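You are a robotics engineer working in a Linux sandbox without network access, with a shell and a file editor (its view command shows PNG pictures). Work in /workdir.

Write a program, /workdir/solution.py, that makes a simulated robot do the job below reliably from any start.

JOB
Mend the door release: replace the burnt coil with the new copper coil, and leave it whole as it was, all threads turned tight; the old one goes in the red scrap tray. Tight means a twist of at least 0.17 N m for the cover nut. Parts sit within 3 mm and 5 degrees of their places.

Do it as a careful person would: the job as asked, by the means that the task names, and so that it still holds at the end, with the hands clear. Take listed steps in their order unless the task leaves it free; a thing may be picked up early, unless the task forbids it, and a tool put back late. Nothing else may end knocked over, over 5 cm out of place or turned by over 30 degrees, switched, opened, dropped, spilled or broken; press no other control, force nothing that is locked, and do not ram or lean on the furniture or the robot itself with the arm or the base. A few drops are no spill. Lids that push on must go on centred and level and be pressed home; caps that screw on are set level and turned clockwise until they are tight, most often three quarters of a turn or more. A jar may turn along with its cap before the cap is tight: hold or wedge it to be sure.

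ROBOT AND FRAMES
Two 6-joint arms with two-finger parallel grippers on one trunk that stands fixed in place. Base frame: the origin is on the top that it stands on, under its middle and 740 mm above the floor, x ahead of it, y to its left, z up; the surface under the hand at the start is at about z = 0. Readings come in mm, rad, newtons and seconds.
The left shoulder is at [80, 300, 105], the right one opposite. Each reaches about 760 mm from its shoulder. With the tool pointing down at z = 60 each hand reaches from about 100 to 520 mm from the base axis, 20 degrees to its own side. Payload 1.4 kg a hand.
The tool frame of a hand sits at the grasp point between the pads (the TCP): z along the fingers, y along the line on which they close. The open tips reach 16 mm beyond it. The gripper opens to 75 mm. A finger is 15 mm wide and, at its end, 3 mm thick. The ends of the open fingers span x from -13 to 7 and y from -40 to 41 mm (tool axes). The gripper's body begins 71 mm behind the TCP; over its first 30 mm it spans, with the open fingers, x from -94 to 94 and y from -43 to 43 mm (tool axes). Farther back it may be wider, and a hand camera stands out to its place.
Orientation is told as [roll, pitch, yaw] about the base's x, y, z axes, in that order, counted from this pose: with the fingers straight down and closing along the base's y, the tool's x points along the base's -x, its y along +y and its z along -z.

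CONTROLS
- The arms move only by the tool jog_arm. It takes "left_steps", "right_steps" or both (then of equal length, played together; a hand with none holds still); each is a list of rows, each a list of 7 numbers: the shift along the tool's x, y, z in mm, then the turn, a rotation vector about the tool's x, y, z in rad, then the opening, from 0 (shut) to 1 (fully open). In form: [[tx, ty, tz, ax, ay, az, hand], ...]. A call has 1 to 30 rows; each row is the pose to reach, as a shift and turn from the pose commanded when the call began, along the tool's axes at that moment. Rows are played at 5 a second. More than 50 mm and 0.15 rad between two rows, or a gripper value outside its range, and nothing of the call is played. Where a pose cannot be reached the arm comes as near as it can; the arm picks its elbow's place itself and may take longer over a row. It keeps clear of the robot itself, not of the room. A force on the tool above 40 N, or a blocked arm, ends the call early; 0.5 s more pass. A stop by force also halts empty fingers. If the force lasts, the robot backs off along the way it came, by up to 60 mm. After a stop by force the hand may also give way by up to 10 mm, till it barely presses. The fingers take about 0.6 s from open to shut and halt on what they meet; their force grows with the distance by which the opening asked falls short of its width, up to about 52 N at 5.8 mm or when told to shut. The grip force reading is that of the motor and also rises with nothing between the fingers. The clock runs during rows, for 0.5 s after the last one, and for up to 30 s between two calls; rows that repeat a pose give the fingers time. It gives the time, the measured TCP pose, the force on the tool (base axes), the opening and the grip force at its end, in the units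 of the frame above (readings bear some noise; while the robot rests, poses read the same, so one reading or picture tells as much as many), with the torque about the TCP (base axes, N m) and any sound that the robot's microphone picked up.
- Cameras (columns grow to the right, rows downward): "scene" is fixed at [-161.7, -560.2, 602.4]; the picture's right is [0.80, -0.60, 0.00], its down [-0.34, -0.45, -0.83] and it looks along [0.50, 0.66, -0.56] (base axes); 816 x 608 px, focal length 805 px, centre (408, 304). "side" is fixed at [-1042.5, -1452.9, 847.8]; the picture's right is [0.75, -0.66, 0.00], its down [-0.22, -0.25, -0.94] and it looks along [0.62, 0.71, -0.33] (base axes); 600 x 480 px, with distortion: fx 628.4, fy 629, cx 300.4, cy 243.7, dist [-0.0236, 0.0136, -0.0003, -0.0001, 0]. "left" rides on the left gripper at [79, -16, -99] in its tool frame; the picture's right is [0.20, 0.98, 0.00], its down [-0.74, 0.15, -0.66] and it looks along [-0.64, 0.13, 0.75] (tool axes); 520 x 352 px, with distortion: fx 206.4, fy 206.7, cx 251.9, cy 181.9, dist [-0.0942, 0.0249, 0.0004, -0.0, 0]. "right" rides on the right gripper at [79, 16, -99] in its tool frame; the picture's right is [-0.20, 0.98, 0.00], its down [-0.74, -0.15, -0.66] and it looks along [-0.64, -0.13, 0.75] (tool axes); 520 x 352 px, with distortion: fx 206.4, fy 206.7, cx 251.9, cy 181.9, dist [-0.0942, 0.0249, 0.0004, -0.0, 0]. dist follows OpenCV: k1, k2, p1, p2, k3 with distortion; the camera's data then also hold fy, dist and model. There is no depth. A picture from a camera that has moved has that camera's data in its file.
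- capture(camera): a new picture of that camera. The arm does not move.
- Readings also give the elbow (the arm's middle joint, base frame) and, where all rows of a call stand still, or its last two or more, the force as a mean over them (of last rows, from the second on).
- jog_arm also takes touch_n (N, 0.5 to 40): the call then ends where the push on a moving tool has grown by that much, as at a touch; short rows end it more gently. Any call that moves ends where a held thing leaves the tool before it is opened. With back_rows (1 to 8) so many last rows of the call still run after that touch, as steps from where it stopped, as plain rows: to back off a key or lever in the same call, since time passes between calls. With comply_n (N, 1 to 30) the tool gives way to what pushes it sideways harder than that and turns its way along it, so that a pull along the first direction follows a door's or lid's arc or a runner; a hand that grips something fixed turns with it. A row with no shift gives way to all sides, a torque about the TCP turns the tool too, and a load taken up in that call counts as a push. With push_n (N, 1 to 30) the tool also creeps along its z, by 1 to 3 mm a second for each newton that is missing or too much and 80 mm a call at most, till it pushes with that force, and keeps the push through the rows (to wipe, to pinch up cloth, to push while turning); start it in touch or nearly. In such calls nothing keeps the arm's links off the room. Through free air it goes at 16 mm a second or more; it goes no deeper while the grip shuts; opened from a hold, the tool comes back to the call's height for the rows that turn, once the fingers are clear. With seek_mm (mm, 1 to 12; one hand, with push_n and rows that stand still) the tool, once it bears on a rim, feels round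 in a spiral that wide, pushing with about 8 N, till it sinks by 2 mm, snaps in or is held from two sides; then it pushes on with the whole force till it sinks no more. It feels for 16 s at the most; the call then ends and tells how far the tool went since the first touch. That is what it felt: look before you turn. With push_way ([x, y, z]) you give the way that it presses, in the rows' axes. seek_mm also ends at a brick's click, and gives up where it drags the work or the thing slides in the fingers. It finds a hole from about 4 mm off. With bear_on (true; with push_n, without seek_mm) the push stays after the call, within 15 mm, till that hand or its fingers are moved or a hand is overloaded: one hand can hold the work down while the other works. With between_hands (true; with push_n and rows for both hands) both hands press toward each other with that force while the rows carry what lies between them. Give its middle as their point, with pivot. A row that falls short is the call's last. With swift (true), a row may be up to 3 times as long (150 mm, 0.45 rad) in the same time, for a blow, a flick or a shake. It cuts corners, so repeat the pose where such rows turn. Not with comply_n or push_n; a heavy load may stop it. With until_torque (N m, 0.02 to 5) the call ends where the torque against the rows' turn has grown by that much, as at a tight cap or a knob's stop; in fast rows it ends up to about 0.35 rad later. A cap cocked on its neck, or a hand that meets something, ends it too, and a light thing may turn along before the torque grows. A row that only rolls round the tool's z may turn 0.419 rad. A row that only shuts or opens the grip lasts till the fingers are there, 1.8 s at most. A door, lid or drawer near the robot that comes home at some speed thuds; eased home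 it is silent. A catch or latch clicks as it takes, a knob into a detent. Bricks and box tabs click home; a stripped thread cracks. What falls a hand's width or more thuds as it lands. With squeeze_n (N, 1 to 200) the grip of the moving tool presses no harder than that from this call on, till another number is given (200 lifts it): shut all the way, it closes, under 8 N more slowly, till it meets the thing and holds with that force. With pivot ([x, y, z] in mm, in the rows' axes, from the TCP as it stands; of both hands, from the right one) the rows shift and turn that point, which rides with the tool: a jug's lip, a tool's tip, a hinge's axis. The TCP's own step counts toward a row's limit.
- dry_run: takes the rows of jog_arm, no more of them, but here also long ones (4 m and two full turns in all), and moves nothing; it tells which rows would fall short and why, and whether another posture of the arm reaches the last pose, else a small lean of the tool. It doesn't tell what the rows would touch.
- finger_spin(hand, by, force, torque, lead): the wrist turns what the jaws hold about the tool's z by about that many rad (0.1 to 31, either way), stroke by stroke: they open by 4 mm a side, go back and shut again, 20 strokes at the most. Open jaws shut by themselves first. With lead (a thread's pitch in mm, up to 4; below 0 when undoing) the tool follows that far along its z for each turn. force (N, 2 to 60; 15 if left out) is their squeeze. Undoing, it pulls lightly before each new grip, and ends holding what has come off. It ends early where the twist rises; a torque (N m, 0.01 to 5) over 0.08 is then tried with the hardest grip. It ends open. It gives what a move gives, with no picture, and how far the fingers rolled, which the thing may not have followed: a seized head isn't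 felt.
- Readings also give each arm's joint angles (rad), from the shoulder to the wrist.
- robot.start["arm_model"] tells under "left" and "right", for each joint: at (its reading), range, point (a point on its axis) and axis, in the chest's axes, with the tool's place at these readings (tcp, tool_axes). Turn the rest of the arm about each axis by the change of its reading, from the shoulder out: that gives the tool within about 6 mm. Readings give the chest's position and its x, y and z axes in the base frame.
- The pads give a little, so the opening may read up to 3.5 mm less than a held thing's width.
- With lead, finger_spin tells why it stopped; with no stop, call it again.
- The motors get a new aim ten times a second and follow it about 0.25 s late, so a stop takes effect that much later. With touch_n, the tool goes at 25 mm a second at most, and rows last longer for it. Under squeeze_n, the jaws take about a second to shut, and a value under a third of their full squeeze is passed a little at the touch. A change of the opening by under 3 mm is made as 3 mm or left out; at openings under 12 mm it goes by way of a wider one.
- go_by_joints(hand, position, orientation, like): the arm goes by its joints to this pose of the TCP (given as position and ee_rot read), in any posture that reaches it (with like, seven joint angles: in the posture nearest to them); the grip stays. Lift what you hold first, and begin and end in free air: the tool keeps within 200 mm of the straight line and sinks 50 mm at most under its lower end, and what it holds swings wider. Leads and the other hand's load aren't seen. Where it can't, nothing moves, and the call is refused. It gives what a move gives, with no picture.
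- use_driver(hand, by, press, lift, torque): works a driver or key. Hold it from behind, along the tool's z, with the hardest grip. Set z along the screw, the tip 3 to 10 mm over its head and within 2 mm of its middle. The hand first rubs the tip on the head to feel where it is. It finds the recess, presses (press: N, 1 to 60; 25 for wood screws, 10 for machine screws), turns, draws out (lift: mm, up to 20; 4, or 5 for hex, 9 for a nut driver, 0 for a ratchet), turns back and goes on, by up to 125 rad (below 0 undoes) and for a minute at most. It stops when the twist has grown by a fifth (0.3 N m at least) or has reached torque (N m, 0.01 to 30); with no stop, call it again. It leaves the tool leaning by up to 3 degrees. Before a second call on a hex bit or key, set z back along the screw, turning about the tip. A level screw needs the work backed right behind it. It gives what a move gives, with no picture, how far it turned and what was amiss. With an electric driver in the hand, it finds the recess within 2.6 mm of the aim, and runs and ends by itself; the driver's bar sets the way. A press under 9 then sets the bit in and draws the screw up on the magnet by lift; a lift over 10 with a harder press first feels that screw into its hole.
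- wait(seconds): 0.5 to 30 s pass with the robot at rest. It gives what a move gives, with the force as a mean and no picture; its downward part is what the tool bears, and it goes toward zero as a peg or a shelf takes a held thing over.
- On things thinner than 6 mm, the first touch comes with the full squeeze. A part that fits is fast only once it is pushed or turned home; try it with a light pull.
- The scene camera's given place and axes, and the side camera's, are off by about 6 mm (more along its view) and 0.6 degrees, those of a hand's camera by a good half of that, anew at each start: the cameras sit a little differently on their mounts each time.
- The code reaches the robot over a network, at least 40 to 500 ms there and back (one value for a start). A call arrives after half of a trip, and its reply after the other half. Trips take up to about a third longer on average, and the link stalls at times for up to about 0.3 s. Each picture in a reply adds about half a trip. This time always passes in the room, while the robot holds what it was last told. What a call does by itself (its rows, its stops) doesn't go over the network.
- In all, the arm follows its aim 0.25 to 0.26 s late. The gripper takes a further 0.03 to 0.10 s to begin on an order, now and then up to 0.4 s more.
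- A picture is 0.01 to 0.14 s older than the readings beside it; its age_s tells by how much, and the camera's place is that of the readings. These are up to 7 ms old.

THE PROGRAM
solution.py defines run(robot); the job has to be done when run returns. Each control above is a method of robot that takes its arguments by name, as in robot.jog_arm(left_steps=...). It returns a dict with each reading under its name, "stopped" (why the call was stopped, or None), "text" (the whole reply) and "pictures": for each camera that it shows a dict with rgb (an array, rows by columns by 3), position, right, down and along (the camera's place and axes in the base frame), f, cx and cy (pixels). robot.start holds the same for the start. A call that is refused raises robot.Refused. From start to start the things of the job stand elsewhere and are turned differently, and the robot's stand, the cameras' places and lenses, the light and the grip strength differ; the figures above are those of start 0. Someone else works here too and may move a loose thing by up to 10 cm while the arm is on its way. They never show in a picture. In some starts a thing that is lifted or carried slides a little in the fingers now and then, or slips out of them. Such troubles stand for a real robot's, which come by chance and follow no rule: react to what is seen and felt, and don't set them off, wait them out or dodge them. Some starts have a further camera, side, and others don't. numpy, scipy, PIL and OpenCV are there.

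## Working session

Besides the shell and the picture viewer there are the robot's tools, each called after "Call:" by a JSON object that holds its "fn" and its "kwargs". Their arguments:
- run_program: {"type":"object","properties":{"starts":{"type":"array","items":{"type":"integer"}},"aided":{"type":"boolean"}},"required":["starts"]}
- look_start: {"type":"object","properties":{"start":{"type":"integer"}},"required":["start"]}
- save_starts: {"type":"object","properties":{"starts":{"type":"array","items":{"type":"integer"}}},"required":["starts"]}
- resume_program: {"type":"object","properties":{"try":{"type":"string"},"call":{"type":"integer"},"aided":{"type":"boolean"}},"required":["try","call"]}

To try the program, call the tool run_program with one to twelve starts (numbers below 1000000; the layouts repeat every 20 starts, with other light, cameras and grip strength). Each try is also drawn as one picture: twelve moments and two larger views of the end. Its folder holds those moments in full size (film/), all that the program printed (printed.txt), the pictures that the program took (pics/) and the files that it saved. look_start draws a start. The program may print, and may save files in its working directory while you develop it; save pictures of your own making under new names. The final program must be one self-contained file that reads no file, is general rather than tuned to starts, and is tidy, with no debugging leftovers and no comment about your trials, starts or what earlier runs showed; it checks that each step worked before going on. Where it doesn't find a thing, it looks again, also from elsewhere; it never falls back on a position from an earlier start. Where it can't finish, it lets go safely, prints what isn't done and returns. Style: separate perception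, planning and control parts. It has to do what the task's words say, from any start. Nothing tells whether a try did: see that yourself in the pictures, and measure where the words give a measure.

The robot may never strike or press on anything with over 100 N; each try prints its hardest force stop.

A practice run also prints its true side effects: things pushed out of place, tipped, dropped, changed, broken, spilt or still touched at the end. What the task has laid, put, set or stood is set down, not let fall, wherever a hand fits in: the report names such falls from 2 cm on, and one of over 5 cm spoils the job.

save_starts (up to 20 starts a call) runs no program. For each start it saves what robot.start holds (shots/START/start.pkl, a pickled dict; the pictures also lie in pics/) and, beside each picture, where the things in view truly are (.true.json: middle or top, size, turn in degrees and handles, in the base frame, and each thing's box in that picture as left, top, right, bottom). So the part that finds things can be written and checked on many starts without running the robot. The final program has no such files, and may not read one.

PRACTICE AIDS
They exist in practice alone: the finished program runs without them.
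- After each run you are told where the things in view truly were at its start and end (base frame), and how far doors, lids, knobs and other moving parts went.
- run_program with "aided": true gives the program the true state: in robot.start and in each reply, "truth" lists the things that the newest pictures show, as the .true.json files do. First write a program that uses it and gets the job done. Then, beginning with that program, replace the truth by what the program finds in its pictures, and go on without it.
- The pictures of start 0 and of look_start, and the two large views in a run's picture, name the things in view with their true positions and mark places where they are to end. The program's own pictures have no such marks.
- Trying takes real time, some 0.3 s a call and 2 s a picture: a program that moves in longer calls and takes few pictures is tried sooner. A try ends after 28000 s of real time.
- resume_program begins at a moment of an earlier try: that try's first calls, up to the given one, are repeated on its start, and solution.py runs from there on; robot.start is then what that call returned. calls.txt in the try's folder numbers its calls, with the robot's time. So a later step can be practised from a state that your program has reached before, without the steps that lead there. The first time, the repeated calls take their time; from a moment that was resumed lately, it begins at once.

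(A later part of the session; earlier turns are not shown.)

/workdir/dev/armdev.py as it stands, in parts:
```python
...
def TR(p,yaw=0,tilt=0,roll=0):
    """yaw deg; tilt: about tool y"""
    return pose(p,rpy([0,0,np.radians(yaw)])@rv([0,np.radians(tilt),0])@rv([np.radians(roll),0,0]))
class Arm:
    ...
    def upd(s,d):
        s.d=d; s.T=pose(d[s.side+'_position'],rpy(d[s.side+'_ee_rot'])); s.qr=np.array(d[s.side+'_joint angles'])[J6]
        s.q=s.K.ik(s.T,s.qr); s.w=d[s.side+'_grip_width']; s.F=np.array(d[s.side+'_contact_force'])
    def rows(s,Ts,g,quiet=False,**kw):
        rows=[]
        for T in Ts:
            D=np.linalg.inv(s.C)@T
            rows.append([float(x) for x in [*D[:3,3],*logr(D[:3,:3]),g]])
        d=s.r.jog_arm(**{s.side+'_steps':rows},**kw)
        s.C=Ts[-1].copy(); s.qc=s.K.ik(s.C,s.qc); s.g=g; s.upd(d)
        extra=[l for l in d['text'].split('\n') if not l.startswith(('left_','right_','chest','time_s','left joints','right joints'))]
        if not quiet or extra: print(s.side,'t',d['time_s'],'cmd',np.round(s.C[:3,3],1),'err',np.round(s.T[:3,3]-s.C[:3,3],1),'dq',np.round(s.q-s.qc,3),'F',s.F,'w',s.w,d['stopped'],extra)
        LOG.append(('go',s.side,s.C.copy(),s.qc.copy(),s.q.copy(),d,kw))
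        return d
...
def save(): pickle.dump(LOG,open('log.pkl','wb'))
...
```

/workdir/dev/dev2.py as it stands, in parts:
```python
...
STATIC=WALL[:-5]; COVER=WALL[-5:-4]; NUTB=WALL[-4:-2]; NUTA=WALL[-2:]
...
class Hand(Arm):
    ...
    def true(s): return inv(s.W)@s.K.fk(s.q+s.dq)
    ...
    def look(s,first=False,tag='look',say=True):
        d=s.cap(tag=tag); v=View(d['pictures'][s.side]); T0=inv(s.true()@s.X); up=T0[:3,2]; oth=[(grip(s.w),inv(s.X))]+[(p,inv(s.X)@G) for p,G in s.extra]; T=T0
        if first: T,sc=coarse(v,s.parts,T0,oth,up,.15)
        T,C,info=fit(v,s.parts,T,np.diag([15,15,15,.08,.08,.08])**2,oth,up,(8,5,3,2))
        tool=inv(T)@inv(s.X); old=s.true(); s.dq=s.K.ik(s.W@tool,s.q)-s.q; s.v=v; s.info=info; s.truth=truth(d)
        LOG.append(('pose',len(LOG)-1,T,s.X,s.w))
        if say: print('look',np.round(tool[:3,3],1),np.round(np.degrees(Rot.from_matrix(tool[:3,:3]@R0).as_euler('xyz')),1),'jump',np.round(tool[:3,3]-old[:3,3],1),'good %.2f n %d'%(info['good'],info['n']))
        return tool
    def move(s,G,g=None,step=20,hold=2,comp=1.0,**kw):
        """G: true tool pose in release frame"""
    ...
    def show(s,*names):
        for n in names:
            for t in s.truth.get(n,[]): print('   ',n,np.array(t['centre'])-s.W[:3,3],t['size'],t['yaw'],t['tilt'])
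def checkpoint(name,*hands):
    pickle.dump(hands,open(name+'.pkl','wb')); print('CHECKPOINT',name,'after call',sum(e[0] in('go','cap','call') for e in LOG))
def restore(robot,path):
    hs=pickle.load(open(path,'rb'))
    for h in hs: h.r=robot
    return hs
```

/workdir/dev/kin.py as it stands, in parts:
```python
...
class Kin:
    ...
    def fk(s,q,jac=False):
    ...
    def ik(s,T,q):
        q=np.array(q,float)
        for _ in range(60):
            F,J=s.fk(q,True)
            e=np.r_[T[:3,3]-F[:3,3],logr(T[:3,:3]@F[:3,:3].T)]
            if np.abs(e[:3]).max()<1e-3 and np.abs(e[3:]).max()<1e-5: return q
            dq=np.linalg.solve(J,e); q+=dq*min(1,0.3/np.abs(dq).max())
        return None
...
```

View /workdir/start0/pics/000_scene.png

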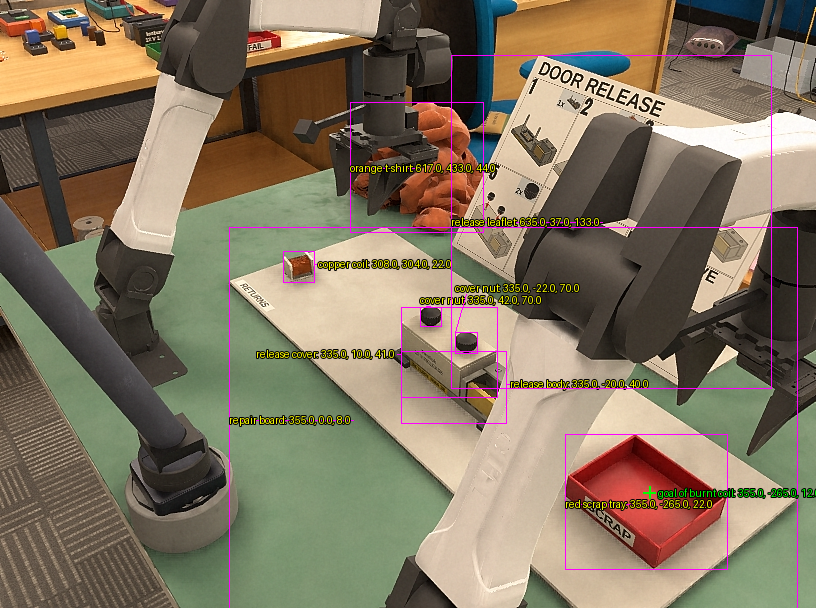

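```bash
cd /workdir; ls runs/006_start4 runs/006_start4/pics | head -60; tail -30 runs/006_start4/printed.txt; tail -5 runs/006_start4/calls.txt; cat start0/pics/000_scene.json; cat shots/4/pics/000_scene.true.json
```

```text
runs/006_start4:
calls.txt
film
film.png
log.pkl
pics
printed.txt
solution.py

runs/006_start4/pics:
013_left.json
013_left.png
017_left.json
017_left.png
020_left.json
020_left.png
022_left.json
022_left.png
027_left.json
027_left.png
029_left.json
029_left.png
037_left.json
037_left.png
039_left.json
039_left.png
042_left.json
042_left.png
047_left.json
047_left.png
049_left.json
049_left.png
057_left.json
057_left.png
059_left.json
059_left.png
062_left.json
062_left.png
067_left.json
067_left.png
069_left.json
069_left.png
076_left.json
076_left.png
078_left.json
078_left.png
080_left.json
080_left.png
084_left.json
084_left.png
087_left.json
087_left.png
093_left.json
093_left.png
095_left.json
095_left.png
098_left.json
098_left.png
102_left.json
102_left.png
look [ 4.6 35.9 79.8] [  -0.7    0.1 -144.9] jump [ 2.5  2.2 -0.9] good 0.69 n 167
look [-1.1 30.8 79.9] [   0.2    0.2 -145. ] jump [-0.2 -0.2  0.2] good 0.68 n 191
left t 261.9 cmd [279.1  92.5  80.3] err [ 2.6  2.5 -1.9] dq [-0.002  0.021 -0.013  0.016  0.017 -0.011] F [ 4.5 -2.9  1. ] w 22.4 None []
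look [-2.2 30.5 79.7] [   0.4    0.  -144.9] jump [-0.5 -0.1 -0.3] good 0.79 n 198
    cover nut [-1. 32. 74.] [23.0, 23.0, 16.0] -100.0 0
    cover nut [  0. -32.  70.] [23.0, 23.0, 16.0] -90.0 0
   at [ 3.8 31.4 80.9] lag [ -4.  19. -19.  29. -10.  38.] F [-5.2  4.8  0.1] M [0.06, -0.07, -0.11] w 22.4 25.5
   at [ 2.6 35.5 80.2] lag [  3. -21.  13. -15. -36.  26.] F [ 6.4 -2.4  2.2] M [0.07, -0.11, -0.12] w 22.0 24.6
look [ 1.2 34.9 80.6] [-0.9 -1.4 60. ] jump [-1.4 -0.5  0.4] good 0.91 n 131
    cover nut [-1. 32. 74.] [23.0, 23.0, 16.0] 103.0 0
    cover nut [  0. -32.  70.] [23.0, 23.0, 16.0] -90.0 0
look [ 1.3 34.9 80.8] [ 0.  -1.4 59.8] jump [ 0.5 -1.8 -0. ] good 0.90 n 134
    cover nut [-1. 32. 75.] [23.0, 23.0, 16.0] 103.0 0
    cover nut [  0. -32.  70.] [23.0, 23.0, 16.0] -90.0 0
left t 279.0 cmd [285.4  94.1  77.1] err [0.8 4.6 1.3] dq [ 0.003 -0.001 -0.01   0.02   0.031  0.001] F [ 4.5 -1.5  4.9] w 41.0 None []
   at [-2.7 31.9 80.8] lag [  5.  18. -21.  11. -17. -33.] F [-5.1  4.6 -2.3] M [0.07, -0.1, 0.1] w 41.0 0.0
   at [ 2.4 33.2 81.2] lag [  4. -22.  13. -15.  -3. -13.] F [ 5.2 -5.2  2.1] M [0.07, 0.08, 0.1] w 41.0 0.0
look [ 4.  35.  80.1] [  -0.7    0.4 -145.5] jump [ 1.6  1.8 -1.2] good 0.67 n 171
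Traceback (most recent call last):
  File "solution.py", line 22, in run
    L.move(TR([0,32,105],60)); L.look(); L.show('cover nut')
    ~~~~~~^^^^^^^^^^^^^^^^^^^
  File "/workdir/dev/dev2.py", line 36, in move
    if q is None or s.K.margin(q-s.dq).min()<0.028: raise RuntimeError('unreachable %s %s'%(G[:3,3],None if q is None else s.K.margin(q-s.dq)))
                                                    ^^^^^^^^^^^^^^^^^^^^^^^^^^^^^^^^^^^^^^^^^^^^^^^^^^^^^^^^^^^^^^^^^^^^^^^^^^^^^^^^^^^^^^^^^^^
RuntimeError: unreachable [  0.  32. 105.] [ 2.1678  1.603   1.1296  0.3608  1.5325 -0.0113]
121 277.4 s jog_arm
122 279.0 s jog_arm
123 284.3 s jog_arm
124 290.0 s jog_arm
125 290.3 s capture
{"position": [-161.7, -560.2, 602.4], "right": [0.7977, -0.603, 0.0], "down": [-0.3368, -0.4456, -0.8295], "along": [0.5002, 0.6617, -0.5585], "f": 805.1, "cx": 408.0, "cy": 304.0, "age_s": 0.041}{"time_s": 0.0, "things": [{"name": "copper coil", "centre": [402.0, 213.0, 22.0], "size": [36.0, 26.0, 28.0], "yaw": 16.0, "tilt": 0, "foot_top_z": [8.0, 36.0], "box": [428, 218, 457, 249]}, {"name": "release cover", "centre": [285.0, 60.0, 41.0], "size": [108.0, 54.0, 42.0], "yaw": -90.0, "tilt": 0, "foot_top_z": [20.0, 62.0], "box": [374, 271, 435, 358]}, {"name": "cover nut", "centre": [285.0, 92.0, 70.0], "size": [23.0, 23.0, 16.0], "yaw": -90.0, "tilt": 0, "foot_top_z": [62.0, 78.0], "box": [390, 272, 408, 290]}, {"name": "cover nut", "centre": [285.0, 28.0, 70.0], "size": [23.0, 23.0, 16.0], "yaw": -90.0, "tilt": 0, "foot_top_z": [62.0, 78.0], "box": [408, 304, 427, 323]}, {"name": "red scrap tray", "top": [305.0, -215.0, 12.0], "size": [100.0, 90.0], "yaw": -90.0}, {"name": "red scrap tray", "centre": [305.0, -215.0, 22.0], "size": [110.0, 100.0, 28.0], "yaw": -90.0, "tilt": 0, "foot_top_z":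 [8.0, 36.0], "box": [468, 442, 588, 555]}, {"name": "yellow duster", "centre": [567.0, -372.0, 21.0], "corners": [[511.0, -282.0, 1.0], [461.0, -344.0, 15.0], [571.0, -453.0, 6.0], [652.0, -328.0, 1.0]], "top_z": 60.0, "own_corners": [[652.0, -328.0, 1.0], [613.0, -416.0, 1.0], [617.0, -401.0, 3.0], [511.0, -282.0, 1.0]], "lies_open": 0.22, "box": [701, 455, 816, 589]}, {"name": "release leaflet", "centre": [560.0, 101.0, 133.0], "size": [420.0, 193.0, 265.0], "yaw": -89.0, "tilt": 0, "foot_top_z": [0.0, 265.0], "box": [450, 27, 760, 387]}, {"name": "orange t-shirt", "centre": [567.0, 483.0, 44.0], "corners": [[630.0, 558.0, 62.0], [477.0, 554.0, 3.0], [502.0, 335.0, 7.0], [652.0, 382.0, 2.0]], "top_z": 144.0, "own_corners": [[473.0, 475.0, 4.0], [577.0, 502.0, 2.0], [486.0, 354.0, 12.0], [498.0, 542.0, 1.0]], "lies_open": 0.12, "neck": [677.0, 451.0, 4.0], "box": [408, 52, 518, 181]}, {"name": "repair board", "centre": [305.0, 50.0, 8.0], "size": [700.0, 270.0, 16.0], "yaw": -90.0, "tilt": 0, "foot_top_z": [0.0, 16.0], "box": [263, 171, 666, 608]}, {"name": "release body", "centre": [285.0, 30.0, 40.0], "size": [170.0, 54.0, 64.0], "yaw": -90.0, "tilt": 0, "foot_top_z": [8.0, 72.0], "box": [375, 304, 409, 370]}]}
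```

```bash
cd /workdir; cat > dev/mk.py <<'E'
import sys; sys.path.insert(0,'/workdir/dev')
from dev2 import *
L,=pickle.load(open('/workdir/runs/005_start4/c1.pkl','rb'))
log=pickle.load(open('/workdir/runs/006_start4/log.pkl','rb'))
g=[e for e in log if e[0]=='go'][-1]; p=[e for e in log if e[0]=='pose'][-1]
L.C=g[2]; L.qc=g[3]; L.upd(g[5]); L.g=0.55
tool=inv(p[2])@inv(L.X); L.dq=L.K.ik(L.W@tool,L.q)-L.q
print(L.true(),L.dq)
pickle.dump((L,),open('/workdir/runs/006_start4/c2.pkl','wb'))
E
python dev/mk.py
cat > solution.py <<'E'
import sys; sys.path.insert(0,'/workdir/dev')
from dev2 import *
def turn(L,p,a,b,dz=0,g=None,**kw):
    n=int(np.ceil(abs(b-a)/110))
    for i in range(1,n+1):
        L.move(TR([p[0],p[1],p[2]+dz*i/n],a+(b-a)*i/n),g,hold=0 if i<n else 2,**kw)
def run(robot):
  try:
    L,=restore(robot,'/workdir/runs/006_start4/c2.pkl')
    z=81; A=-138
    for i in range(14):
        L.move(TR([0,32,z],A)); L.look(say=False)
        L.rows([L.C]*6,0.0,squeeze_n=25,quiet=True); print('w',L.w)
        turn(L,[0,32,z],A,60,1.0); z0=L.look(say=False)[2,3]
        L.move(TR([0,32,z0+8],60)); z1=L.look()[2,3]; L.show('cover nut'); print('rise',z1-z0,L.F)
        if z1-z0>4: break
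        L.move(TR([0,32,z0],60))
        L.rows([L.C]*3,0.55,quiet=True); z=z0
        turn(L,[0,32,z],60,A); L.look(say=False)
    L.move(TR([0,32,z+20],60)); L.look(); L.show('cover nut')
  finally: 
    checkpoint('c3',L); save()
E
```

```text
[[ 0.8241  0.5665 -0.0013  4.0244]
 [ 0.5664 -0.824   0.0138 35.0162]
 [ 0.0067 -0.0121 -0.9999 80.0637]
 [ 0.      0.      0.      1.    ]] [ 0.0101 -0.0058  0.0021 -0.0127  0.0061 -0.0282]
```

Call:
{"fn": "resume_program", "kwargs": {"try": "006_start4", "call": 125, "aided": true}}

```text
start 4: the program ran to its end; ended at 376 s after 36 calls; force stops 0; side effects: release thumb0 is still touched; picture: runs/007_start4/film.png
truly, at the start (base frame, mm): copper coil middle [402.0, 213.0, 22.0], turned 16.0 degrees; release cover middle [285.0, 60.0, 41.0], turned -90.0 degrees; cover nut middle [285.0, 92.0, 70.0], turned -90.0 degrees; cover nut middle [285.0, 28.0, 70.0], turned -90.0 degrees; red scrap tray top [305.0, -215.0, 12.0], turned -90.0 degrees; red scrap tray middle [305.0, -215.0, 22.0], turned -90.0 degrees; yellow duster middle [567.0, -372.0, 21.0], its own corners [[652.0, -328.0, 1.0], [613.0, -416.0, 1.0], [617.0, -401.0, 3.0], [511.0, -282.0, 1.0]], 22% lying open; release leaflet middle [560.0, 101.0, 133.0], turned -89.0 degrees; orange t-shirt middle [567.0, 483.0, 44.0], its own corners (two of the hem, then the upper outer ends) [[473.0, 475.0, 4.0], [577.0, 502.0, 2.0], [486.0, 354.0, 12.0], [498.0, 542.0, 1.0]], the middle of its top edge [677.0, 451.0, 4.0], 12% lying open; repair board middle [305.0, 50.0, 8.0], turned -90.0 degrees; release body middle [285.0, 30.0, 40.0], turned -90.0 degrees
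truly, at the end (base frame, mm): copper coil middle [402.0, 213.0, 22.0], turned 16.0 degrees; release cover middle [284.0, 59.0, 41.0], turned -90.0 degrees; cover nut middle [283.0, 90.0, 97.0], turned -25.0 degrees; cover nut middle [285.0, 27.0, 70.0], turned -90.0 degrees; red scrap tray top [305.0, -215.0, 12.0], turned -90.0 degrees; repair board middle [305.0, 50.0, 8.0], turned -90.0 degrees; release body middle [285.0, 29.0, 40.0], turned -90.0 degrees; red scrap tray middle [305.0, -215.0, 22.0], turned -90.0 degrees; yellow duster middle [567.0, -372.0, 21.0], its own corners [[652.0, -328.0, 1.0], [613.0, -416.0, 1.0], [617.0, -401.0, 3.0], [511.0, -282.0, 1.0]], 22% lying open; release leaflet middle [560.0, 101.0, 133.0], turned -89.0 degrees
w 22.0
look [ 0.1 32.6 82.4] [ 0.2 -0.7 59.8] jump [ 0.7 -1.2 -0. ] good 0.89 n 137
    cover nut [ 0. 32. 75.] [23.0, 23.0, 16.0] -59.0 0
    cover nut [  0. -32.  70.] [23.0, 23.0, 16.0] -90.0 0
rise 0.21468938172762364 [-7.5  4.  -5.1]
w 22.0
look [ 0.6 33.4 82.9] [ 0.7 -0.8 60. ] jump [ 0.2 -1.7 -0. ] good 0.89 n 135
    cover nut [ 0. 31. 76.] [23.0, 23.0, 16.0] 138.0 0
    cover nut [  0. -33.  70.] [23.0, 23.0, 16.0] -90.0 0
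rise 0.22115973763813201 [-6.8  3.6 -7.4]
w 22.4
look [-2.1 31.2 92.4] [-0.1  0.4 59.4] jump [ 0.3 -0.6  0.3] good 0.88 n 146
    cover nut [-3. 29. 85.] [23.0, 23.0, 16.0] -25.0 2
    cover nut [  0. -33.  70.] [23.0, 23.0, 16.0] -90.0 0
rise 8.739349757891361 [-7.   3.2 -2.6]
look [ -1.2  31.4 103.8] [ 0.2  0.2 59.9] jump [-0.7 -0.7  0.2] good 0.85 n 157
    cover nut [-2. 30. 97.] [23.0, 23.0, 16.0] -25.0 2
    cover nut [  0. -33.  70.] [23.0, 23.0, 16.0] -90.0 0
CHECKPOINT c3 after call 36
```

```bash
cd /workdir; cat >> dev/dev2.py <<'E'
def turn(L,p,a,b,dz=0,g=None,**kw):
    n=int(np.ceil(abs(b-a)/110))
    for i in range(1,n+1):
        L.move(TR([p[0],p[1],p[2]+dz*i/n],a+(b-a)*i/n),g,hold=0 if i<n else 2,**kw)
def goto(L,G,g=None,n=2,say=False,**kw):
    for i in range(n):
        L.move(G,g,**kw); T=L.look(say=say and i==n-1)
    return T
E
cat > solution.py <<'E'
import sys; sys.path.insert(0,'/workdir/dev')
from dev2 import *
def run(robot):
  try:
    L,=restore(robot,'/workdir/runs/007_start4/c3.pkl')
    L.parts=STATIC+COVER+NUTB
    turn(L,[0,32,108],60,-60); L.look()
    goto(L,TR([-75,110,108],-60)); L.show('cover nut')
    goto(L,TR([-75,110,35],-60),say=True); L.show('cover nut')
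    L.move(TR([-75,110,24],-60)); L.look(); L.show('cover nut')
    L.rows([L.C]*4,0.55); L.look(); L.show('cover nut')
    goto(L,TR([-75,110,110],-60))
    for yaw in (-60,-130): goto(L,TR([0,32,100],yaw),say=True)
    A=-138; z=81
    goto(L,TR([0,-32,105],A),say=True)
    goto(L,TR([0,-32,90],A),say=True)
    for i in range(14):
        L.move(TR([0,-32,z],A)); L.look(say=False)
        L.rows([L.C]*6,0.0,squeeze_n=25,quiet=True); print('w',L.w)
        L.parts=STATIC+COVER
        turn(L,[0,-32,z],A,50,1.0); z0=L.look(say=False)[2,3]
        if i>9:
            L.move(TR([0,-32,z0+8],50)); z1=L.look()[2,3]; L.show('cover nut'); print('rise',z1-z0,L.F)
            if z1-z0>4: break
            L.move(TR([0,-32,z0],50))
        L.rows([L.C]*3,0.55,quiet=True); z=82+.55*i
        turn(L,[0,-32,z],50,A); L.look(say=False)
    L.move(TR([0,-32,110],50)); L.look(); L.show('cover nut')
    turn(L,[0,-32,110],50,-60); L.look()
    goto(L,TR([-75,50,110],-60)); L.show('cover nut')
    goto(L,TR([-75,50,35],-60),say=True); L.show('cover nut')
    L.move(TR([-75,50,27],-60)); L.look(); L.show('cover nut')
    L.rows([L.C]*4,0.55); L.look(); L.show('cover nut')
    goto(L,TR([-75,50,110],-60),1.0)
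    goto(L,TR([0,0,110],-90),1.0,say=True)
  finally: 
    checkpoint('c',L); save()
E
```

```text
(no output)
```

Call:
{"fn": "resume_program", "kwargs": {"try": "007_start4", "call": 161, "aided": true}}

```text
start 4: the program crashed; ended at 429 s after 38 calls; force stops 1, the hardest at 43 N; side effects: none; picture: runs/008_start4/film.png
truly, at the start (base frame, mm): copper coil middle [402.0, 213.0, 22.0], turned 16.0 degrees; release cover middle [285.0, 60.0, 41.0], turned -90.0 degrees; cover nut middle [285.0, 92.0, 70.0], turned -90.0 degrees; cover nut middle [285.0, 28.0, 70.0], turned -90.0 degrees; red scrap tray top [305.0, -215.0, 12.0], turned -90.0 degrees; red scrap tray middle [305.0, -215.0, 22.0], turned -90.0 degrees; yellow duster middle [567.0, -372.0, 21.0], its own corners [[652.0, -328.0, 1.0], [613.0, -416.0, 1.0], [617.0, -401.0, 3.0], [511.0, -282.0, 1.0]], 22% lying open; release leaflet middle [560.0, 101.0, 133.0], turned -89.0 degrees; orange t-shirt middle [567.0, 483.0, 44.0], its own corners (two of the hem, then the upper outer ends) [[473.0, 475.0, 4.0], [577.0, 502.0, 2.0], [486.0, 354.0, 12.0], [498.0, 542.0, 1.0]], the middle of its top edge [677.0, 451.0, 4.0], 12% lying open; repair board middle [305.0, 50.0, 8.0], turned -90.0 degrees; release body middle [285.0, 30.0, 40.0], turned -90.0 degrees
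truly, at the end (base frame, mm): copper coil middle [402.0, 213.0, 22.0], turned 16.0 degrees; release cover middle [285.0, 59.0, 41.0], turned -90.0 degrees; cover nut middle [187.0, 164.0, 16.0], turned -145.0 degrees; cover nut middle [285.0, 27.0, 70.0], turned -90.0 degrees; red scrap tray top [305.0, -215.0, 12.0], turned -90.0 degrees; release body middle [285.0, 29.0, 40.0], turned -90.0 degrees; red scrap tray middle [305.0, -215.0, 22.0], turned -90.0 degrees; repair board middle [305.0, 50.0, 8.0], turned -90.0 degrees; yellow duster middle [567.0, -372.0, 21.0], its own corners [[652.0, -328.0, 1.0], [613.0, -416.0, 1.0], [617.0, -401.0, 3.0], [511.0, -282.0, 1.0]], 22% lying open; release leaflet middle [560.0, 101.0, 133.0], turned -89.0 degrees
w 1: joint 4 at its end (1 is at the shoulder); short by 24.0 mm and 0.017 rad)', 'stops so far: 1, the hardest at 43 N']
look [ -0.4  -2.4 168.6] [   2.1    1.7 -134.9] jump [0.1 0.9 0.7] good 0.51 n 250
left t 421.0 cmd [280.9  11.8  75.3] err [ 4.1 34.8 92.7] dq [-0.037 -0.128 -0.187  0.269  0.057  0.044] F [-0.4  1.7 -0.8] w 41.4 None ['left hand out of reach, approached as far as the arm can: row 1 (row 1: joint 4 at its end (1 is at the shoulder); short by 25.0 mm and 0.017 rad)', 'stops so far: 1, the hardest at 43 N']
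left t 422.6 cmd [280.5  11.3  75.4] err [ 4.5 35.4 92.8] dq [-0.04  -0.126 -0.191  0.274  0.055  0.039] F [ 1.6 -0.9  0.3] w 41.4 None ['left hand out of reach, approached as far as the arm can: row 1 (row 1: joint 4 at its end (1 is at the shoulder); short by 30.0 mm and 0.017 rad)', 'stops so far: 1, the hardest at 43 N']
look [ -0.4  -2.2 168.7] [   1.8    1.7 -134.9] jump [-0.  -1.  -0.1] good 0.51 n 248
left t 424.2 cmd [280.6  12.5  66.6] err [  4.3  34.5 101.7] dq [-0.037 -0.127 -0.224  0.309  0.058  0.042] F [ 1.2 -1.8 -0.1] w 41.4 None ['left hand out of reach, approached as far as the arm can: row 1 (row 1: joint 4 at its end (1 is at the shoulder); short by 31.0 mm and 0.017 rad)', 'stops so far: 1, the hardest at 43 N']
left t 428.6 cmd [280.6  12.5  66.6] err [  4.4  35.2 102.1] dq [-0.039 -0.127 -0.225  0.313  0.057  0.04 ] F [ 0.5 -0.4 -0.7] w 0.0 None ['stops so far: 1, the hardest at 43 N']
w 0.0
CHECKPOINT c after call 38
Traceback (most recent call last):
  File "solution.py", line 21, in run
    turn(L,[0,-32,z],A,50,1.0); z0=L.look(say=False)[2,3]
    ~~~~^^^^^^^^^^^^^^^^^^^^^^
  File "/workdir/dev/dev2.py", line 67, in turn
    L.move(TR([p[0],p[1],p[2]+dz*i/n],a+(b-a)*i/n),g,hold=0 if i<n else 2,**kw)
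    ~~~~~~^^^^^^^^^^^^^^^^^^^^^^^^^^^^^^^^^^^^^^^^^^^^^^^^^^^^^^^^^^^^^^^^^^^^^
  File "/workdir/dev/dev2.py", line 36, in move
    if q is None or s.K.margin(q-s.dq).min()<0.028: raise RuntimeError('unreachable %s %s'%(G[:3,3],None if q is None else s.K.margin(q-s.dq)))
                                                    ^^^^^^^^^^^^^^^^^^^^^^^^^^^^^^^^^^^^^^^^^^^^^^^^^^^^^^^^^^^^^^^^^^^^^^^^^^^^^^^^^^^^^^^^^^^
RuntimeError: unreachable [  0.  -32.   81.5] [2.0363 1.7486 1.279  0.0243 1.5088 0.8098]
```

```bash
cd /workdir; cut -c1-330 runs/008_start4/printed.txt | head -40; cat runs/008_start4/calls.txt | tail -42 | head -30
```

```text
look [  1.6  34.5 102.5] [ -0.1   0.1 -59.9] jump [ 1.7  2.1 -2.2] good 0.80 n 175
    cover nut [-86. 100.  84.] [23.0, 23.0, 16.0] -144.0 4
    cover nut [  0. -33.  70.] [23.0, 23.0, 16.0] -90.0 0
look [-83.1 120.1  65.6] [  0.6   1.6 -60.6] jump [ 0.3 -0.   0.8] good 0.32 n 63
    cover nut [-100.  103.   20.] [23.0, 23.0, 16.0] -145.0 9
    cover nut [  0. -33.  70.] [23.0, 23.0, 16.0] -90.0 0
left t 395.9 cmd [179.  162.6 -23. ] err [ 6.3  2.8 49.7] dq [ 0.009 -0.116 -0.121  0.228  0.044 -0.024] F [-0.5  0.8  5.3] w 22.4 stopped in row 5 (left hand): the force on the tool passed its limit at 43 N (the readings are from after the stop); the commanded pose is now the measured one ['stops so far: 1, the hardest at 43 N'
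look [-81.6 119.6  67.1] [  0.2   1.8 -60.9] jump [-0.9 -0.1 -2.6] good 0.30 n 64
    cover nut [-100.  103.   20.] [23.0, 23.0, 16.0] -145.0 9
    cover nut [  0. -33.  70.] [23.0, 23.0, 16.0] -90.0 0
left t 398.3 cmd [179.  162.6 -23. ] err [12.4  6.2 51.8] dq [ 0.006 -0.116 -0.125  0.231  0.081 -0.033] F [2.3 1.6 5.4] w 41.0 None ['stops so far: 1, the hardest at 43 N']
look [-80.6 127.1  64.3] [  4.1   1.1 -61.2] jump [-4.4  2.9 -4.5] good 0.27 n 75
    cover nut [-98. 104.  16.] [23.0, 23.0, 16.0] -145.0 0
    cover nut [  0. -33.  70.] [23.0, 23.0, 16.0] -90.0 0
left t 400.9 cmd [196.5 143.2  73.7] err [ 2.7  4.2 43.1] dq [ 0.025 -0.033 -0.138  0.168  0.058 -0.004] F [-2.9  4.9 -3.1] w 41.4 None ['stops so far: 1, the hardest at 43 N']
left t 403.4 cmd [194.  153.4  75.6] err [ 2.   1.4 45.5] dq [ 0.036  0.015 -0.187  0.205  0.062  0.013] F [ 1.2 -6.8  3.4] w 41.4 None ['stops so far: 1, the hardest at 43 N']
left t 406.6 cmd [265.4  56.7  76.1] err [-4.9  7.6 44.6] dq [ 0.034 -0.022 -0.143  0.194  0.063 -0.018] F [-4.6  5.6 -3.4] w 41.4 None ['stops so far: 1, the hardest at 43 N']
left t 408.8 cmd [266.9  65.1  73.1] err [ 2.  -1.9 48.1] dq [ 0.028 -0.022 -0.16   0.165  0.057  0.006] F [-3.1  2.5 -0.4] w 41.4 None ['stops so far: 1, the hardest at 43 N']
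look [ -2.6  27.  132.5] [  3.2  -0.  -62.1] jump [-2.  -4.1 -4.3] good 0.54 n 172
left t 413.6 cmd [268.5  70.8  93.4] err [ 1.5  2.3 41.7] dq [ 0.02   0.018 -0.174  0.192  0.055  0.015] F [ 4.1 -5.5  1.8] w 41.4 None ['stops so far: 1, the hardest at 43 N']
left t 415.8 cmd [285.1  75.6  86.8] err [ 2.1 -0.7 49.4] dq [ 0.027 -0.017 -0.166  0.167  0.059  0.016] F [-2.2  1.4 -0.8] w 41.4 None ['stops so far: 1, the hardest at 43 N']
look [  2.2  28.5 137. ] [   0.5    1.9 -131.9] jump [ 1.  -0.5 -0.9] good 0.54 n 200
left t 417.7 cmd [283.9   1.2  98.7] err [ 1.9 43.5 69.7] dq [-0.044 -0.128 -0.094  0.206  0.058  0.03 ] F [-4.3  8.3 -4.6] w 41.4 None ['left hand out of reach, approached as far as the arm can: row 2 (row 2: joint 4 at its end (1 is at the shoulder); short by 5.0 mm and 0.0 rad)', 'stops so far: 1, the hardest at 43 N']
left t 419.4 cmd [281.4  12.3  91.3] err [ 3.8 33.7 76.6] dq [-0.036 -0.112 -0.145  0.219  0.056  0.044] F [-2.6  4.1 -3.9] w 41.4 None ['left hand out of reach, approached as far as the arm can: row 1 (row 1: joint 4 at its end (1 is at the shoulder); short by 24.0 mm and 0.017 rad)', 'stops so far: 1, the hardest at 43 N']
look [ -0.4  -2.4 168.6] [   2.1    1.7 -134.9] jump [0.1 0.9 0.7] good 0.51 n 250
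left t 421.0 cmd [280.9  11.8  75.3] err [ 4.1 34.8 92.7] dq [-0.037 -0.128 -0.187  0.269  0.057  0.044] F [-0.4  1.7 -0.8] w 41.4 None ['left hand out of reach, approached as far as the arm can: row 1 (row 1: joint 4 at its end (1 is at the shoulder); short by 25.0 mm and 0.017 rad)', 'stops so far: 1, the hardest at 43 N']
left t 422.6 cmd [280.5  11.3  75.4] err [ 4.5 35.4 92.8] dq [-0.04  -0.126 -0.191  0.274  0.055  0.039] F [ 1.6 -0.9  0.3] w 41.4 None ['left hand out of reach, approached as far as the arm can: row 1 (row 1: joint 4 at its end (1 is at the shoulder); short by 30.0 mm and 0.017 rad)', 'stops so far: 1, the hardest at 43 N']
look [ -0.4  -2.2 168.7] [   1.8    1.7 -134.9] jump [-0.  -1.  -0.1] good 0.51 n 248
left t 424.2 cmd [280.6  12.5  66.6] err [  4.3  34.5 101.7] dq [-0.037 -0.127 -0.224  0.309  0.058  0.042] F [ 1.2 -1.8 -0.1] w 41.4 None ['left hand out of reach, approached as far as the arm can: row 1 (row 1: joint 4 at its end (1 is at the shoulder); short by 31.0 mm and 0.017 rad)', 'stops so far: 1, the hardest at 43 N']
left t 428.6 cmd [280.6  12.5  66.6] err [  4.4  35.2 102.1] dq [-0.039 -0.127 -0.225  0.313  0.057  0.04 ] F [ 0.5 -0.4 -0.7] w 0.0 None ['stops so far: 1, the hardest at 43 N']
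w 0.0
CHECKPOINT c after call 38
Traceback (most recent call last):
  File "solution.py", line 21, in run
    turn(L,[0,-32,z],A,50,1.0); z0=L.look(say=False)[2,3]
    ~~~~^^^^^^^^^^^^^^^^^^^^^^
158 373.1 s jog_arm
159 373.4 s capture
160 375.1 s jog_arm
161 375.4 s capture
162 379.3 s jog_arm
163 383.1 s jog_arm
164 383.5 s capture
165 386.2 s jog_arm
166 386.5 s capture
167 388.4 s jog_arm
168 388.7 s capture
169 391.4 s jog_arm
170 391.8 s capture
171 393.6 s jog_arm
172 394.0 s capture
173 395.9 s jog_arm
174 396.2 s capture
175 398.3 s jog_arm
176 398.6 s capture
177 400.9 s jog_arm
178 401.3 s capture
179 403.4 s jog_arm
180 403.7 s capture
181 406.6 s jog_arm
182 406.9 s capture
183 408.8 s jog_arm
184 409.1 s capture
185 413.6 s jog_arm
186 414.0 s capture
187 415.8 s jog_arm
```

View /workdir/runs/008_start4/film.png

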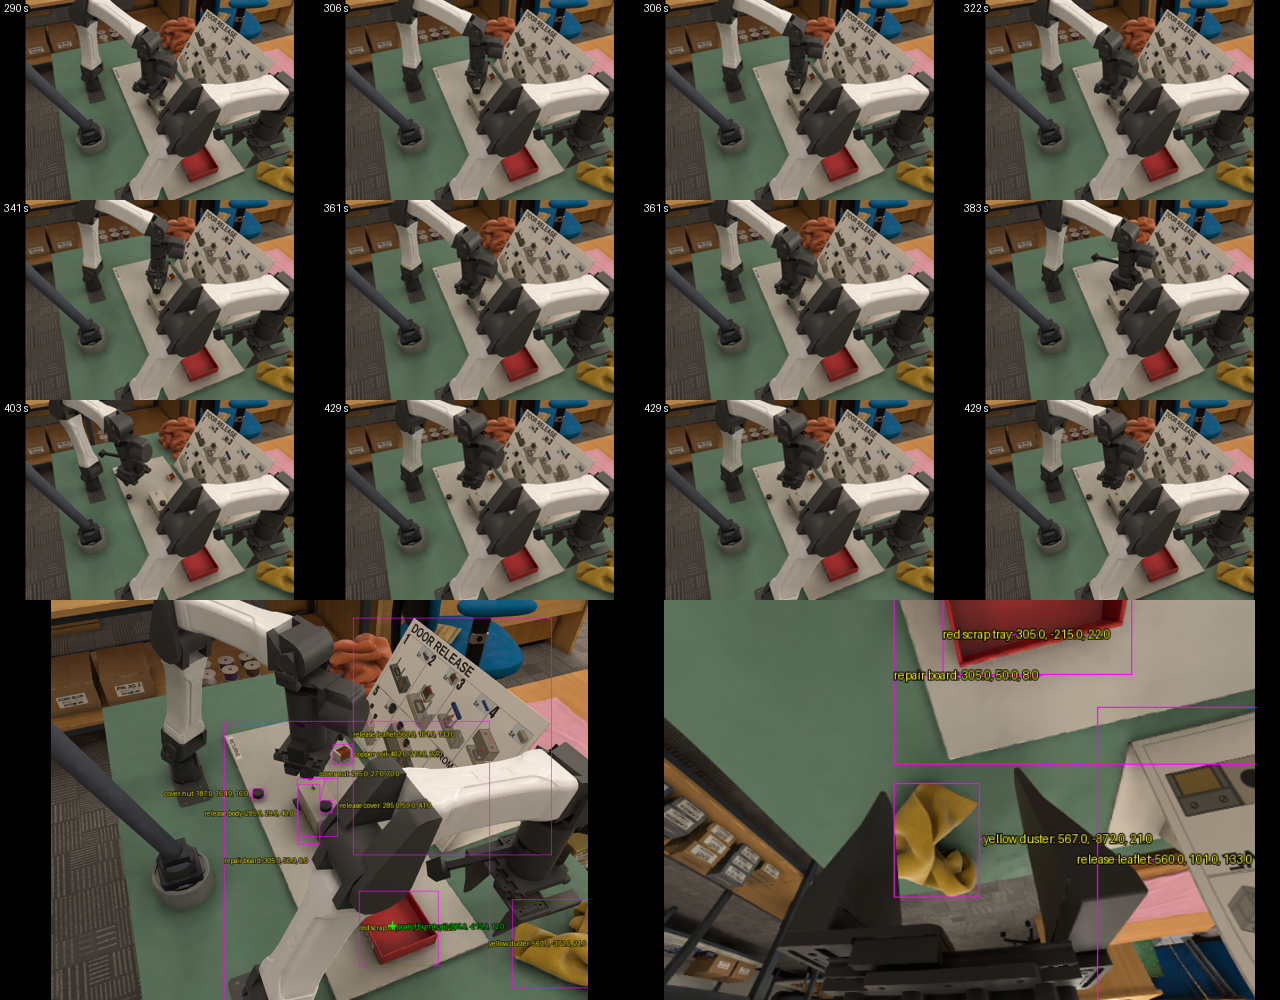

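```bash
cd /workdir; python - <<'E'
import re
s=open('dev/armdev.py').read()
s=s.replace("""s.C=Ts[-1].copy(); s.qc=s.K.ik(s.C,s.qc); s.g=g; s.upd(d)
""","""s.C=Ts[-1].copy(); s.qc=s.K.ik(s.C,s.qc); s.g=g; s.upd(d)
        if 'commanded pose is now the measured' in d['text']: s.C=s.T.copy(); s.qc=s.q.copy()
""")
open('dev/armdev.py','w').write(s)
s=open('dev/dev2.py').read()
s=s.replace("""        T,C,info=fit(v,s.parts,T,np.diag([15,15,15,.08,.08,.08])**2,oth,up,(8,5,3,2))
""","""        F,J=s.K.fk(s.q+s.dq,True); p=s.true()[:3,3]; A=np.vstack([J[:3]-np.cross(J[3:].T,p).T,J[3:]])
        cov=np.diag([15,15,15,.08,.08,.08])**2 if first else A@A.T*0.006**2+np.diag([.5,.5,.5,.001,.001,.001])**2
        T,C,info=fit(v,s.parts,T,cov,oth,up,(8,5,3,2))
""")
open('dev/dev2.py','w').write(s)
s=open('solution.py').read()
s=s.replace("-75,110","-75,60").replace("-75,50","-75,0").replace("108],-60","108],-10").replace("35],-60","35],-10").replace("24],-60","24],-10").replace("27],-60","27],-10").replace("110],-60","110],-10").replace("60,-60)","60,-10)").replace("50,-60)","50,-10)")
s=s.replace("    for yaw in (-60,-130): goto(L,TR([0,32,100],yaw),say=True)\n","    for yaw in (-60,-130): goto(L,TR([0,32,100],yaw),say=True)\n").replace("A=-138","A=-140")
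open('solution.py','w').write(s)
E
cat solution.py
```

```text
import sys; sys.path.insert(0,'/workdir/dev')
from dev2 import *
def run(robot):
  try:
    L,=restore(robot,'/workdir/runs/007_start4/c3.pkl')
    L.parts=STATIC+COVER+NUTB
    turn(L,[0,32,108],60,-10); L.look()
    goto(L,TR([-75,60,108],-10)); L.show('cover nut')
    goto(L,TR([-75,60,35],-10),say=True); L.show('cover nut')
    L.move(TR([-75,60,24],-10)); L.look(); L.show('cover nut')
    L.rows([L.C]*4,0.55); L.look(); L.show('cover nut')
    goto(L,TR([-75,60,110],-10))
    for yaw in (-60,-130): goto(L,TR([0,32,100],yaw),say=True)
    A=-140; z=81
    goto(L,TR([0,-32,105],A),say=True)
    goto(L,TR([0,-32,90],A),say=True)
    for i in range(14):
        L.move(TR([0,-32,z],A)); L.look(say=False)
        L.rows([L.C]*6,0.0,squeeze_n=25,quiet=True); print('w',L.w)
        L.parts=STATIC+COVER
        turn(L,[0,-32,z],A,50,1.0); z0=L.look(say=False)[2,3]
        if i>9:
            L.move(TR([0,-32,z0+8],50)); z1=L.look()[2,3]; L.show('cover nut'); print('rise',z1-z0,L.F)
            if z1-z0>4: break
            L.move(TR([0,-32,z0],50))
        L.rows([L.C]*3,0.55,quiet=True); z=82+.55*i
        turn(L,[0,-32,z],50,A); L.look(say=False)
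    L.move(TR([0,-32,110],50)); L.look(); L.show('cover nut')
    turn(L,[0,-32,110],50,-10); L.look()
    goto(L,TR([-75,0,110],-10)); L.show('cover nut')
    goto(L,TR([-75,0,35],-10),say=True); L.show('cover nut')
    L.move(TR([-75,0,27],-10)); L.look(); L.show('cover nut')
    L.rows([L.C]*4,0.55); L.look(); L.show('cover nut')
    goto(L,TR([-75,0,110],-10),1.0)
    goto(L,TR([0,0,110],-90),1.0,say=True)
  finally: 
    checkpoint('c',L); save()
```

Call:
{"fn": "resume_program", "kwargs": {"try": "007_start4", "call": 161, "aided": true}}

```text
start 4: the program ran to its end; ended at 785 s after 179 calls; force stops 0; side effects: none; picture: runs/009_start4/film.png
truly, at the start (base frame, mm): copper coil middle [402.0, 213.0, 22.0], turned 16.0 degrees; release cover middle [285.0, 60.0, 41.0], turned -90.0 degrees; cover nut middle [285.0, 92.0, 70.0], turned -90.0 degrees; cover nut middle [285.0, 28.0, 70.0], turned -90.0 degrees; red scrap tray top [305.0, -215.0, 12.0], turned -90.0 degrees; red scrap tray middle [305.0, -215.0, 22.0], turned -90.0 degrees; yellow duster middle [567.0, -372.0, 21.0], its own corners [[652.0, -328.0, 1.0], [613.0, -416.0, 1.0], [617.0, -401.0, 3.0], [511.0, -282.0, 1.0]], 22% lying open; release leaflet middle [560.0, 101.0, 133.0], turned -89.0 degrees; orange t-shirt middle [567.0, 483.0, 44.0], its own corners (two of the hem, then the upper outer ends) [[473.0, 475.0, 4.0], [577.0, 502.0, 2.0], [486.0, 354.0, 12.0], [498.0, 542.0, 1.0]], the middle of its top edge [677.0, 451.0, 4.0], 12% lying open; repair board middle [305.0, 50.0, 8.0], turned -90.0 degrees; release body middle [285.0, 30.0, 40.0], turned -90.0 degrees
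truly, at the end (base frame, mm): copper coil middle [402.0, 213.0, 22.0], turned 16.0 degrees; coil retainer middle [284.0, 59.0, 53.0], turned -90.0 degrees; release cover middle [285.0, 61.0, 41.0], turned -92.0 degrees; cover nut middle [210.0, 118.0, 16.0], turned -95.0 degrees; cover nut middle [207.0, 63.0, 16.0], turned -39.0 degrees; red scrap tray top [305.0, -215.0, 12.0], turned -90.0 degrees; release body middle [284.0, 29.0, 40.0], turned -90.0 degrees; repair board middle [305.0, 50.0, 8.0], turned -90.0 degrees; red scrap tray middle [305.0, -215.0, 22.0], turned -90.0 degrees; yellow duster middle [567.0, -372.0, 21.0], its own corners [[652.0, -328.0, 1.0], [613.0, -416.0, 1.0], [617.0, -401.0, 3.0], [511.0, -282.0, 1.0]], 22% lying open; release leaflet middle [560.0, 101.0, 133.0], turned -89.0 degrees
  70.] [23.0, 23.0, 16.0] -90.0 0
left t 393.6 cmd [212.9 127.   15.1] err [-1.8 -4.  13.4] dq [ 0.005 -0.03  -0.026  0.042 -0.019 -0.   ] F [-0.4  0.5 10.4] w 41.4 None []
look [-77.3  60.7  29.8] [ -0.1   0.3 -10.2] jump [-0.6  0.2  0.7] good 0.76 n 103
    cover nut [-75.  58.  16.] [23.0, 23.0, 16.0] -95.0 0
    cover nut [  0. -33.  70.] [23.0, 23.0, 16.0] -90.0 0
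look [ 0.3 30.4 97.9] [ -0.2   0.3 -59.9] jump [-0.4  0.4 -0.4] good 0.78 n 154
look [ 1.1 31.1 99.5] [  -0.1    0.1 -130.1] jump [ 0.2 -0.3 -0.1] good 0.87 n 157
look [ -0.2 -32.1 105.6] [   0.    -0.1 -140. ] jump [-0.3 -0.  -0.2] good 0.89 n 223
look [ -0.6 -31.8  91.6] [   0.1   -0.1 -140. ] jump [ 0.2 -0.8 -0.1] good 0.92 n 199
w 22.4
w 22.0
w 22.0
w 22.0
w 22.4
w 22.4
w 22.0
w 22.0
w 22.0
w 22.4
w 22.4
look [ -0.4 -32.5  86.4] [ 0.  -0.3 49.7] jump [ 0.7 -1.3  0.2] good 0.83 n 166
    cover nut [-75.  58.  16.] [23.0, 23.0, 16.0] -95.0 0
    cover nut [ -1. -33.  76.] [23.0, 23.0, 16.0] -170.0 0
rise 0.20876547386318123 [ -6.8   5.  -12.1]
w 22.0
look [ -0.9 -33.8  96.2] [-0.  -0.  49.9] jump [ 0.4 -0.4  0.4] good 0.83 n 174
    cover nut [-75.  58.  16.] [23.0, 23.0, 16.0] -95.0 0
    cover nut [ -1. -34.  85.] [23.0, 23.0, 16.0] 21.0 1
rise 9.217629128762638 [-3.3  0.7 -3.7]
look [ -2.2 -32.4 109.9] [ 0.4 -0.  49.5] jump [-0.1 -0.3 -0.3] good 0.82 n 189
    cover nut [-75.  58.  16.] [23.0, 23.0, 16.0] -95.0 0
    cover nut [ -3. -33.  99.] [23.0, 23.0, 16.0] 21.0 0
look [ -0.  -27.9 111. ] [ -0.2   0.1 -10.1] jump [1.1 2.8 0.4] good 0.76 n 180
    cover nut [-75.  58.  16.] [23.0, 23.0, 16.0] -95.0 0
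    cover nut [-77.  -2.  99.] [23.0, 23.0, 16.0] -40.0 0
look [-78.7   3.9  35.4] [ 0.6  1.  -9.9] jump [-0.4  0.6 -0.1] good 0.65 n 92
    cover nut [-75.  58.  16.] [23.0, 23.0, 16.0] -95.0 0
    cover nut [-77.   2.  24.] [23.0, 23.0, 16.0] -39.0 1
look [-79.8   4.   34.6] [  0.5   0.9 -10.1] jump [-0.2 -0.4  0.9] good 0.61 n 87
    cover nut [-75.  58.  16.] [23.0, 23.0, 16.0] -95.0 0
    cover nut [-78.   3.  23.] [23.0, 23.0, 16.0] -39.0 1
left t 772.6 cmd [215.   65.5  16.7] err [-6.8 -0.6 18.4] dq [ 0.002 -0.037 -0.027  0.066 -0.03   0.001] F [-1.1  0.7  1.4] w 41.0 None []
look [-81.4   2.6  35.1] [  0.2   1.3 -10.2] jump [ 0.3 -0.4 -0.6] good 0.60 n 87
    cover nut [-75.  58.  16.] [23.0, 23.0, 16.0] -95.0 0
    cover nut [-78.   3.  16.] [23.0, 23.0, 16.0] -39.0 0
look [  0.4   1.1 107.7] [ -0.4   0.4 -89.7] jump [ 1.3  1.8 -0.4] good 0.84 n 151
CHECKPOINT c after call 179
```

```bash
cd /workdir; cat > dev/t12.py <<'E'
import sys; sys.path.insert(0,'/workdir/dev')
from dev2 import *
L,=pickle.load(open('/workdir/runs/009_start4/c.pkl','rb'))
log=pickle.load(open('/workdir/runs/009_start4/log.pkl','rb'))
print(L.K.rng)
g=[e for e in log if e[0]=='go']
for e in g[-12:]:
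    d=e[5]; print(np.round(e[2][:3,3],1),d['left_position'],e[3],e[4]-e[3],d['left_contact_force'],d['left_ft_torque'],d['time_s'])
print(g[-6][5]['text'])
E
python dev/t12.py; ls runs/009_start4/pics | tail -8
```

```text
[[-2.5831  3.0194]
 [-1.5359  2.0595]
 [ 0.0349  3.0543]
 [-1.5359  1.5359]
 [ 0.0349  3.1067]
 [-2.0595  2.0595]]
[288.2  33.9 124.3] [286.0, 32.8, 110.2] [0.7255 0.2792 1.5128 1.3494 1.549  1.6237] [ 0.0084  0.0262  0.0213 -0.0152  0.0037  0.0137] [-1.4, -0.9, -4.7] [-0.05, -0.07, 0.09] 753.8
[285.8  32.3 109.5] [286.2, 34.6, 111.1] [0.7871 0.4859 1.2894 1.411  1.5515 0.6269] [-0.0057 -0.0241  0.0264 -0.0179  0.0027  0.0142] [-6.6, 5.2, -3.3] [-0.06, -0.04, 0.09] 758.3
[212.2  60.9 112.8] [210.6, 61.8, 111.4] [0.8988 0.1579 1.7024 1.2814 1.5765 0.7716] [-0.0059  0.0157 -0.0076  0.0142 -0.0171 -0.0169] [3.8, -2.4, 0.5] [0.01, 0.13, -0.1] 761.1
[212.2  60.5 111.8] [210.7, 62.6, 111.2] [0.8795 0.2052 1.6628 1.3203 1.5336 0.7252] [ 0.0073 -0.0249  0.0275 -0.0185  0.016   0.0141] [-6.6, 5.2, -3.3] [0.01, -0.11, 0.05] 763.1
[212.1  65.3  25.7] [209.4, 67.0, 35.0] [0.8745 0.2629 1.9409 0.9887 1.5502 0.7615] [ 0.0055 -0.0194 -0.0144  0.0362  0.0001 -0.0157] [-0.2, -0.4, 4.3] [0.16, -0.15, -0.09] 765.7
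[224.6  53.9  39.2] [210.9, 65.5, 35.7] [0.8811 0.2419 1.8966 0.983  1.5727 0.7457] [-0.0006  0.0002  0.0268  0.0378 -0.02    0.0019] [-3.4, 3.1, -2.2] [-0.04, 0.04, 0.09] 767.8
[215.   65.5  16.7] [210.0, 66.0, 34.0] [0.883  0.276  1.9575 0.9503 1.5759 0.7473] [-0.     -0.0344 -0.0265  0.064  -0.0211  0.0009] [-0.7, -2.6, 11.7] [0.14, -0.55, 0.02] 769.8
[215.   65.5  16.7] [208.2, 64.9, 35.1] [0.883  0.276  1.9575 0.9503 1.5759 0.7473] [ 0.002  -0.0366 -0.0271  0.0665 -0.0303  0.0009] [-1.1, 0.7, 1.4] [-0.01, -0.08, -0.03] 772.6
[218.1  64.6 122.2] [214.8, 61.7, 112.7] [0.8775 0.1589 1.6638 1.3175 1.5776 0.748 ] [ 0.0025  0.0229  0.0164 -0.0167 -0.0223 -0.0003] [-0.5, -0.9, -3.9] [-0.13, 0.03, 0.04] 775.5
[210.7  66.6 107.3] [213.6, 62.4, 110.8] [0.8807 0.1817 1.7059 1.2999 1.5559 0.7463] [-0.0002  0.0029 -0.0199  0.0002 -0.0024  0.0018] [1.6, -3.1, 2.2] [-0.02, 0.03, 0.02] 777.5
[290.2  66.2 108. ] [287.7, 66.2, 109.5] [ 0.8683  0.392   1.4277  1.3707  1.5528 -0.677 ] [ 0.0053 -0.0197  0.0192 -0.0144  0.0024  0.0166] [-4.9, 4.1, -1.0] [-0.05, -0.05, 0.08] 782.7
[284.1  63.9 113.5] [285.4, 65.5, 108.7] [ 0.8835  0.3364  1.4742  1.3281  1.5547 -0.635 ] [-0.0055  0.0282 -0.0145  0.0183 -0.0021 -0.016 ] [6.6, -6.3, 2.1] [0.12, 0.02, -0.11] 784.8
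time_s: 769.8
left_position: [210.0, 66.0, 34.0]
left_ee_rot: [0.019, 0.044, -0.134]
left_contact_force: [-0.7, -2.6, 11.7]
left_mean force: [0.31, -2.91, 11.03]
left_ft_torque: [0.14, -0.55, 0.02]
left_grip_width: 22.0
left_grasp_force: 25.7
left_joint angles: [0.883, 0.241, 0.0, 1.93, 1.014, 1.555, 0.749]
left_elbow: [112.8, 235.9, 361.0]
right_position: [400.4, -292.6, 122.4]
right_ee_rot: [0.023, 0.003, 0.024]
right_contact_force: [-0.8, 0.3, 0.2]
right_mean force: [-0.1, -0.24, -0.28]
right_ft_torque: [-0.04, -0.03, 0.01]
right_grip_width: 74.9
right_grasp_force: 0.0
right_joint angles: [0.012, 0.447, 0.0, 1.288, 1.41, 1.548, -0.01]
right_elbow: [194.1, -298.1, 343.0]
left joints allow a turn about the tool's z of: [2.967, -1.222]
chest position: [0.1, -0.1, 105.1]
chest axes: [[1.0, 0.0, 0.0001], [0.0, 1.0, 0.0], [-0.0001, 0.0, 1.0]]
391_left.json
391_left.png
393_left.json
393_left.png
395_left.json
395_left.png
397_left.json
397_left.png
```

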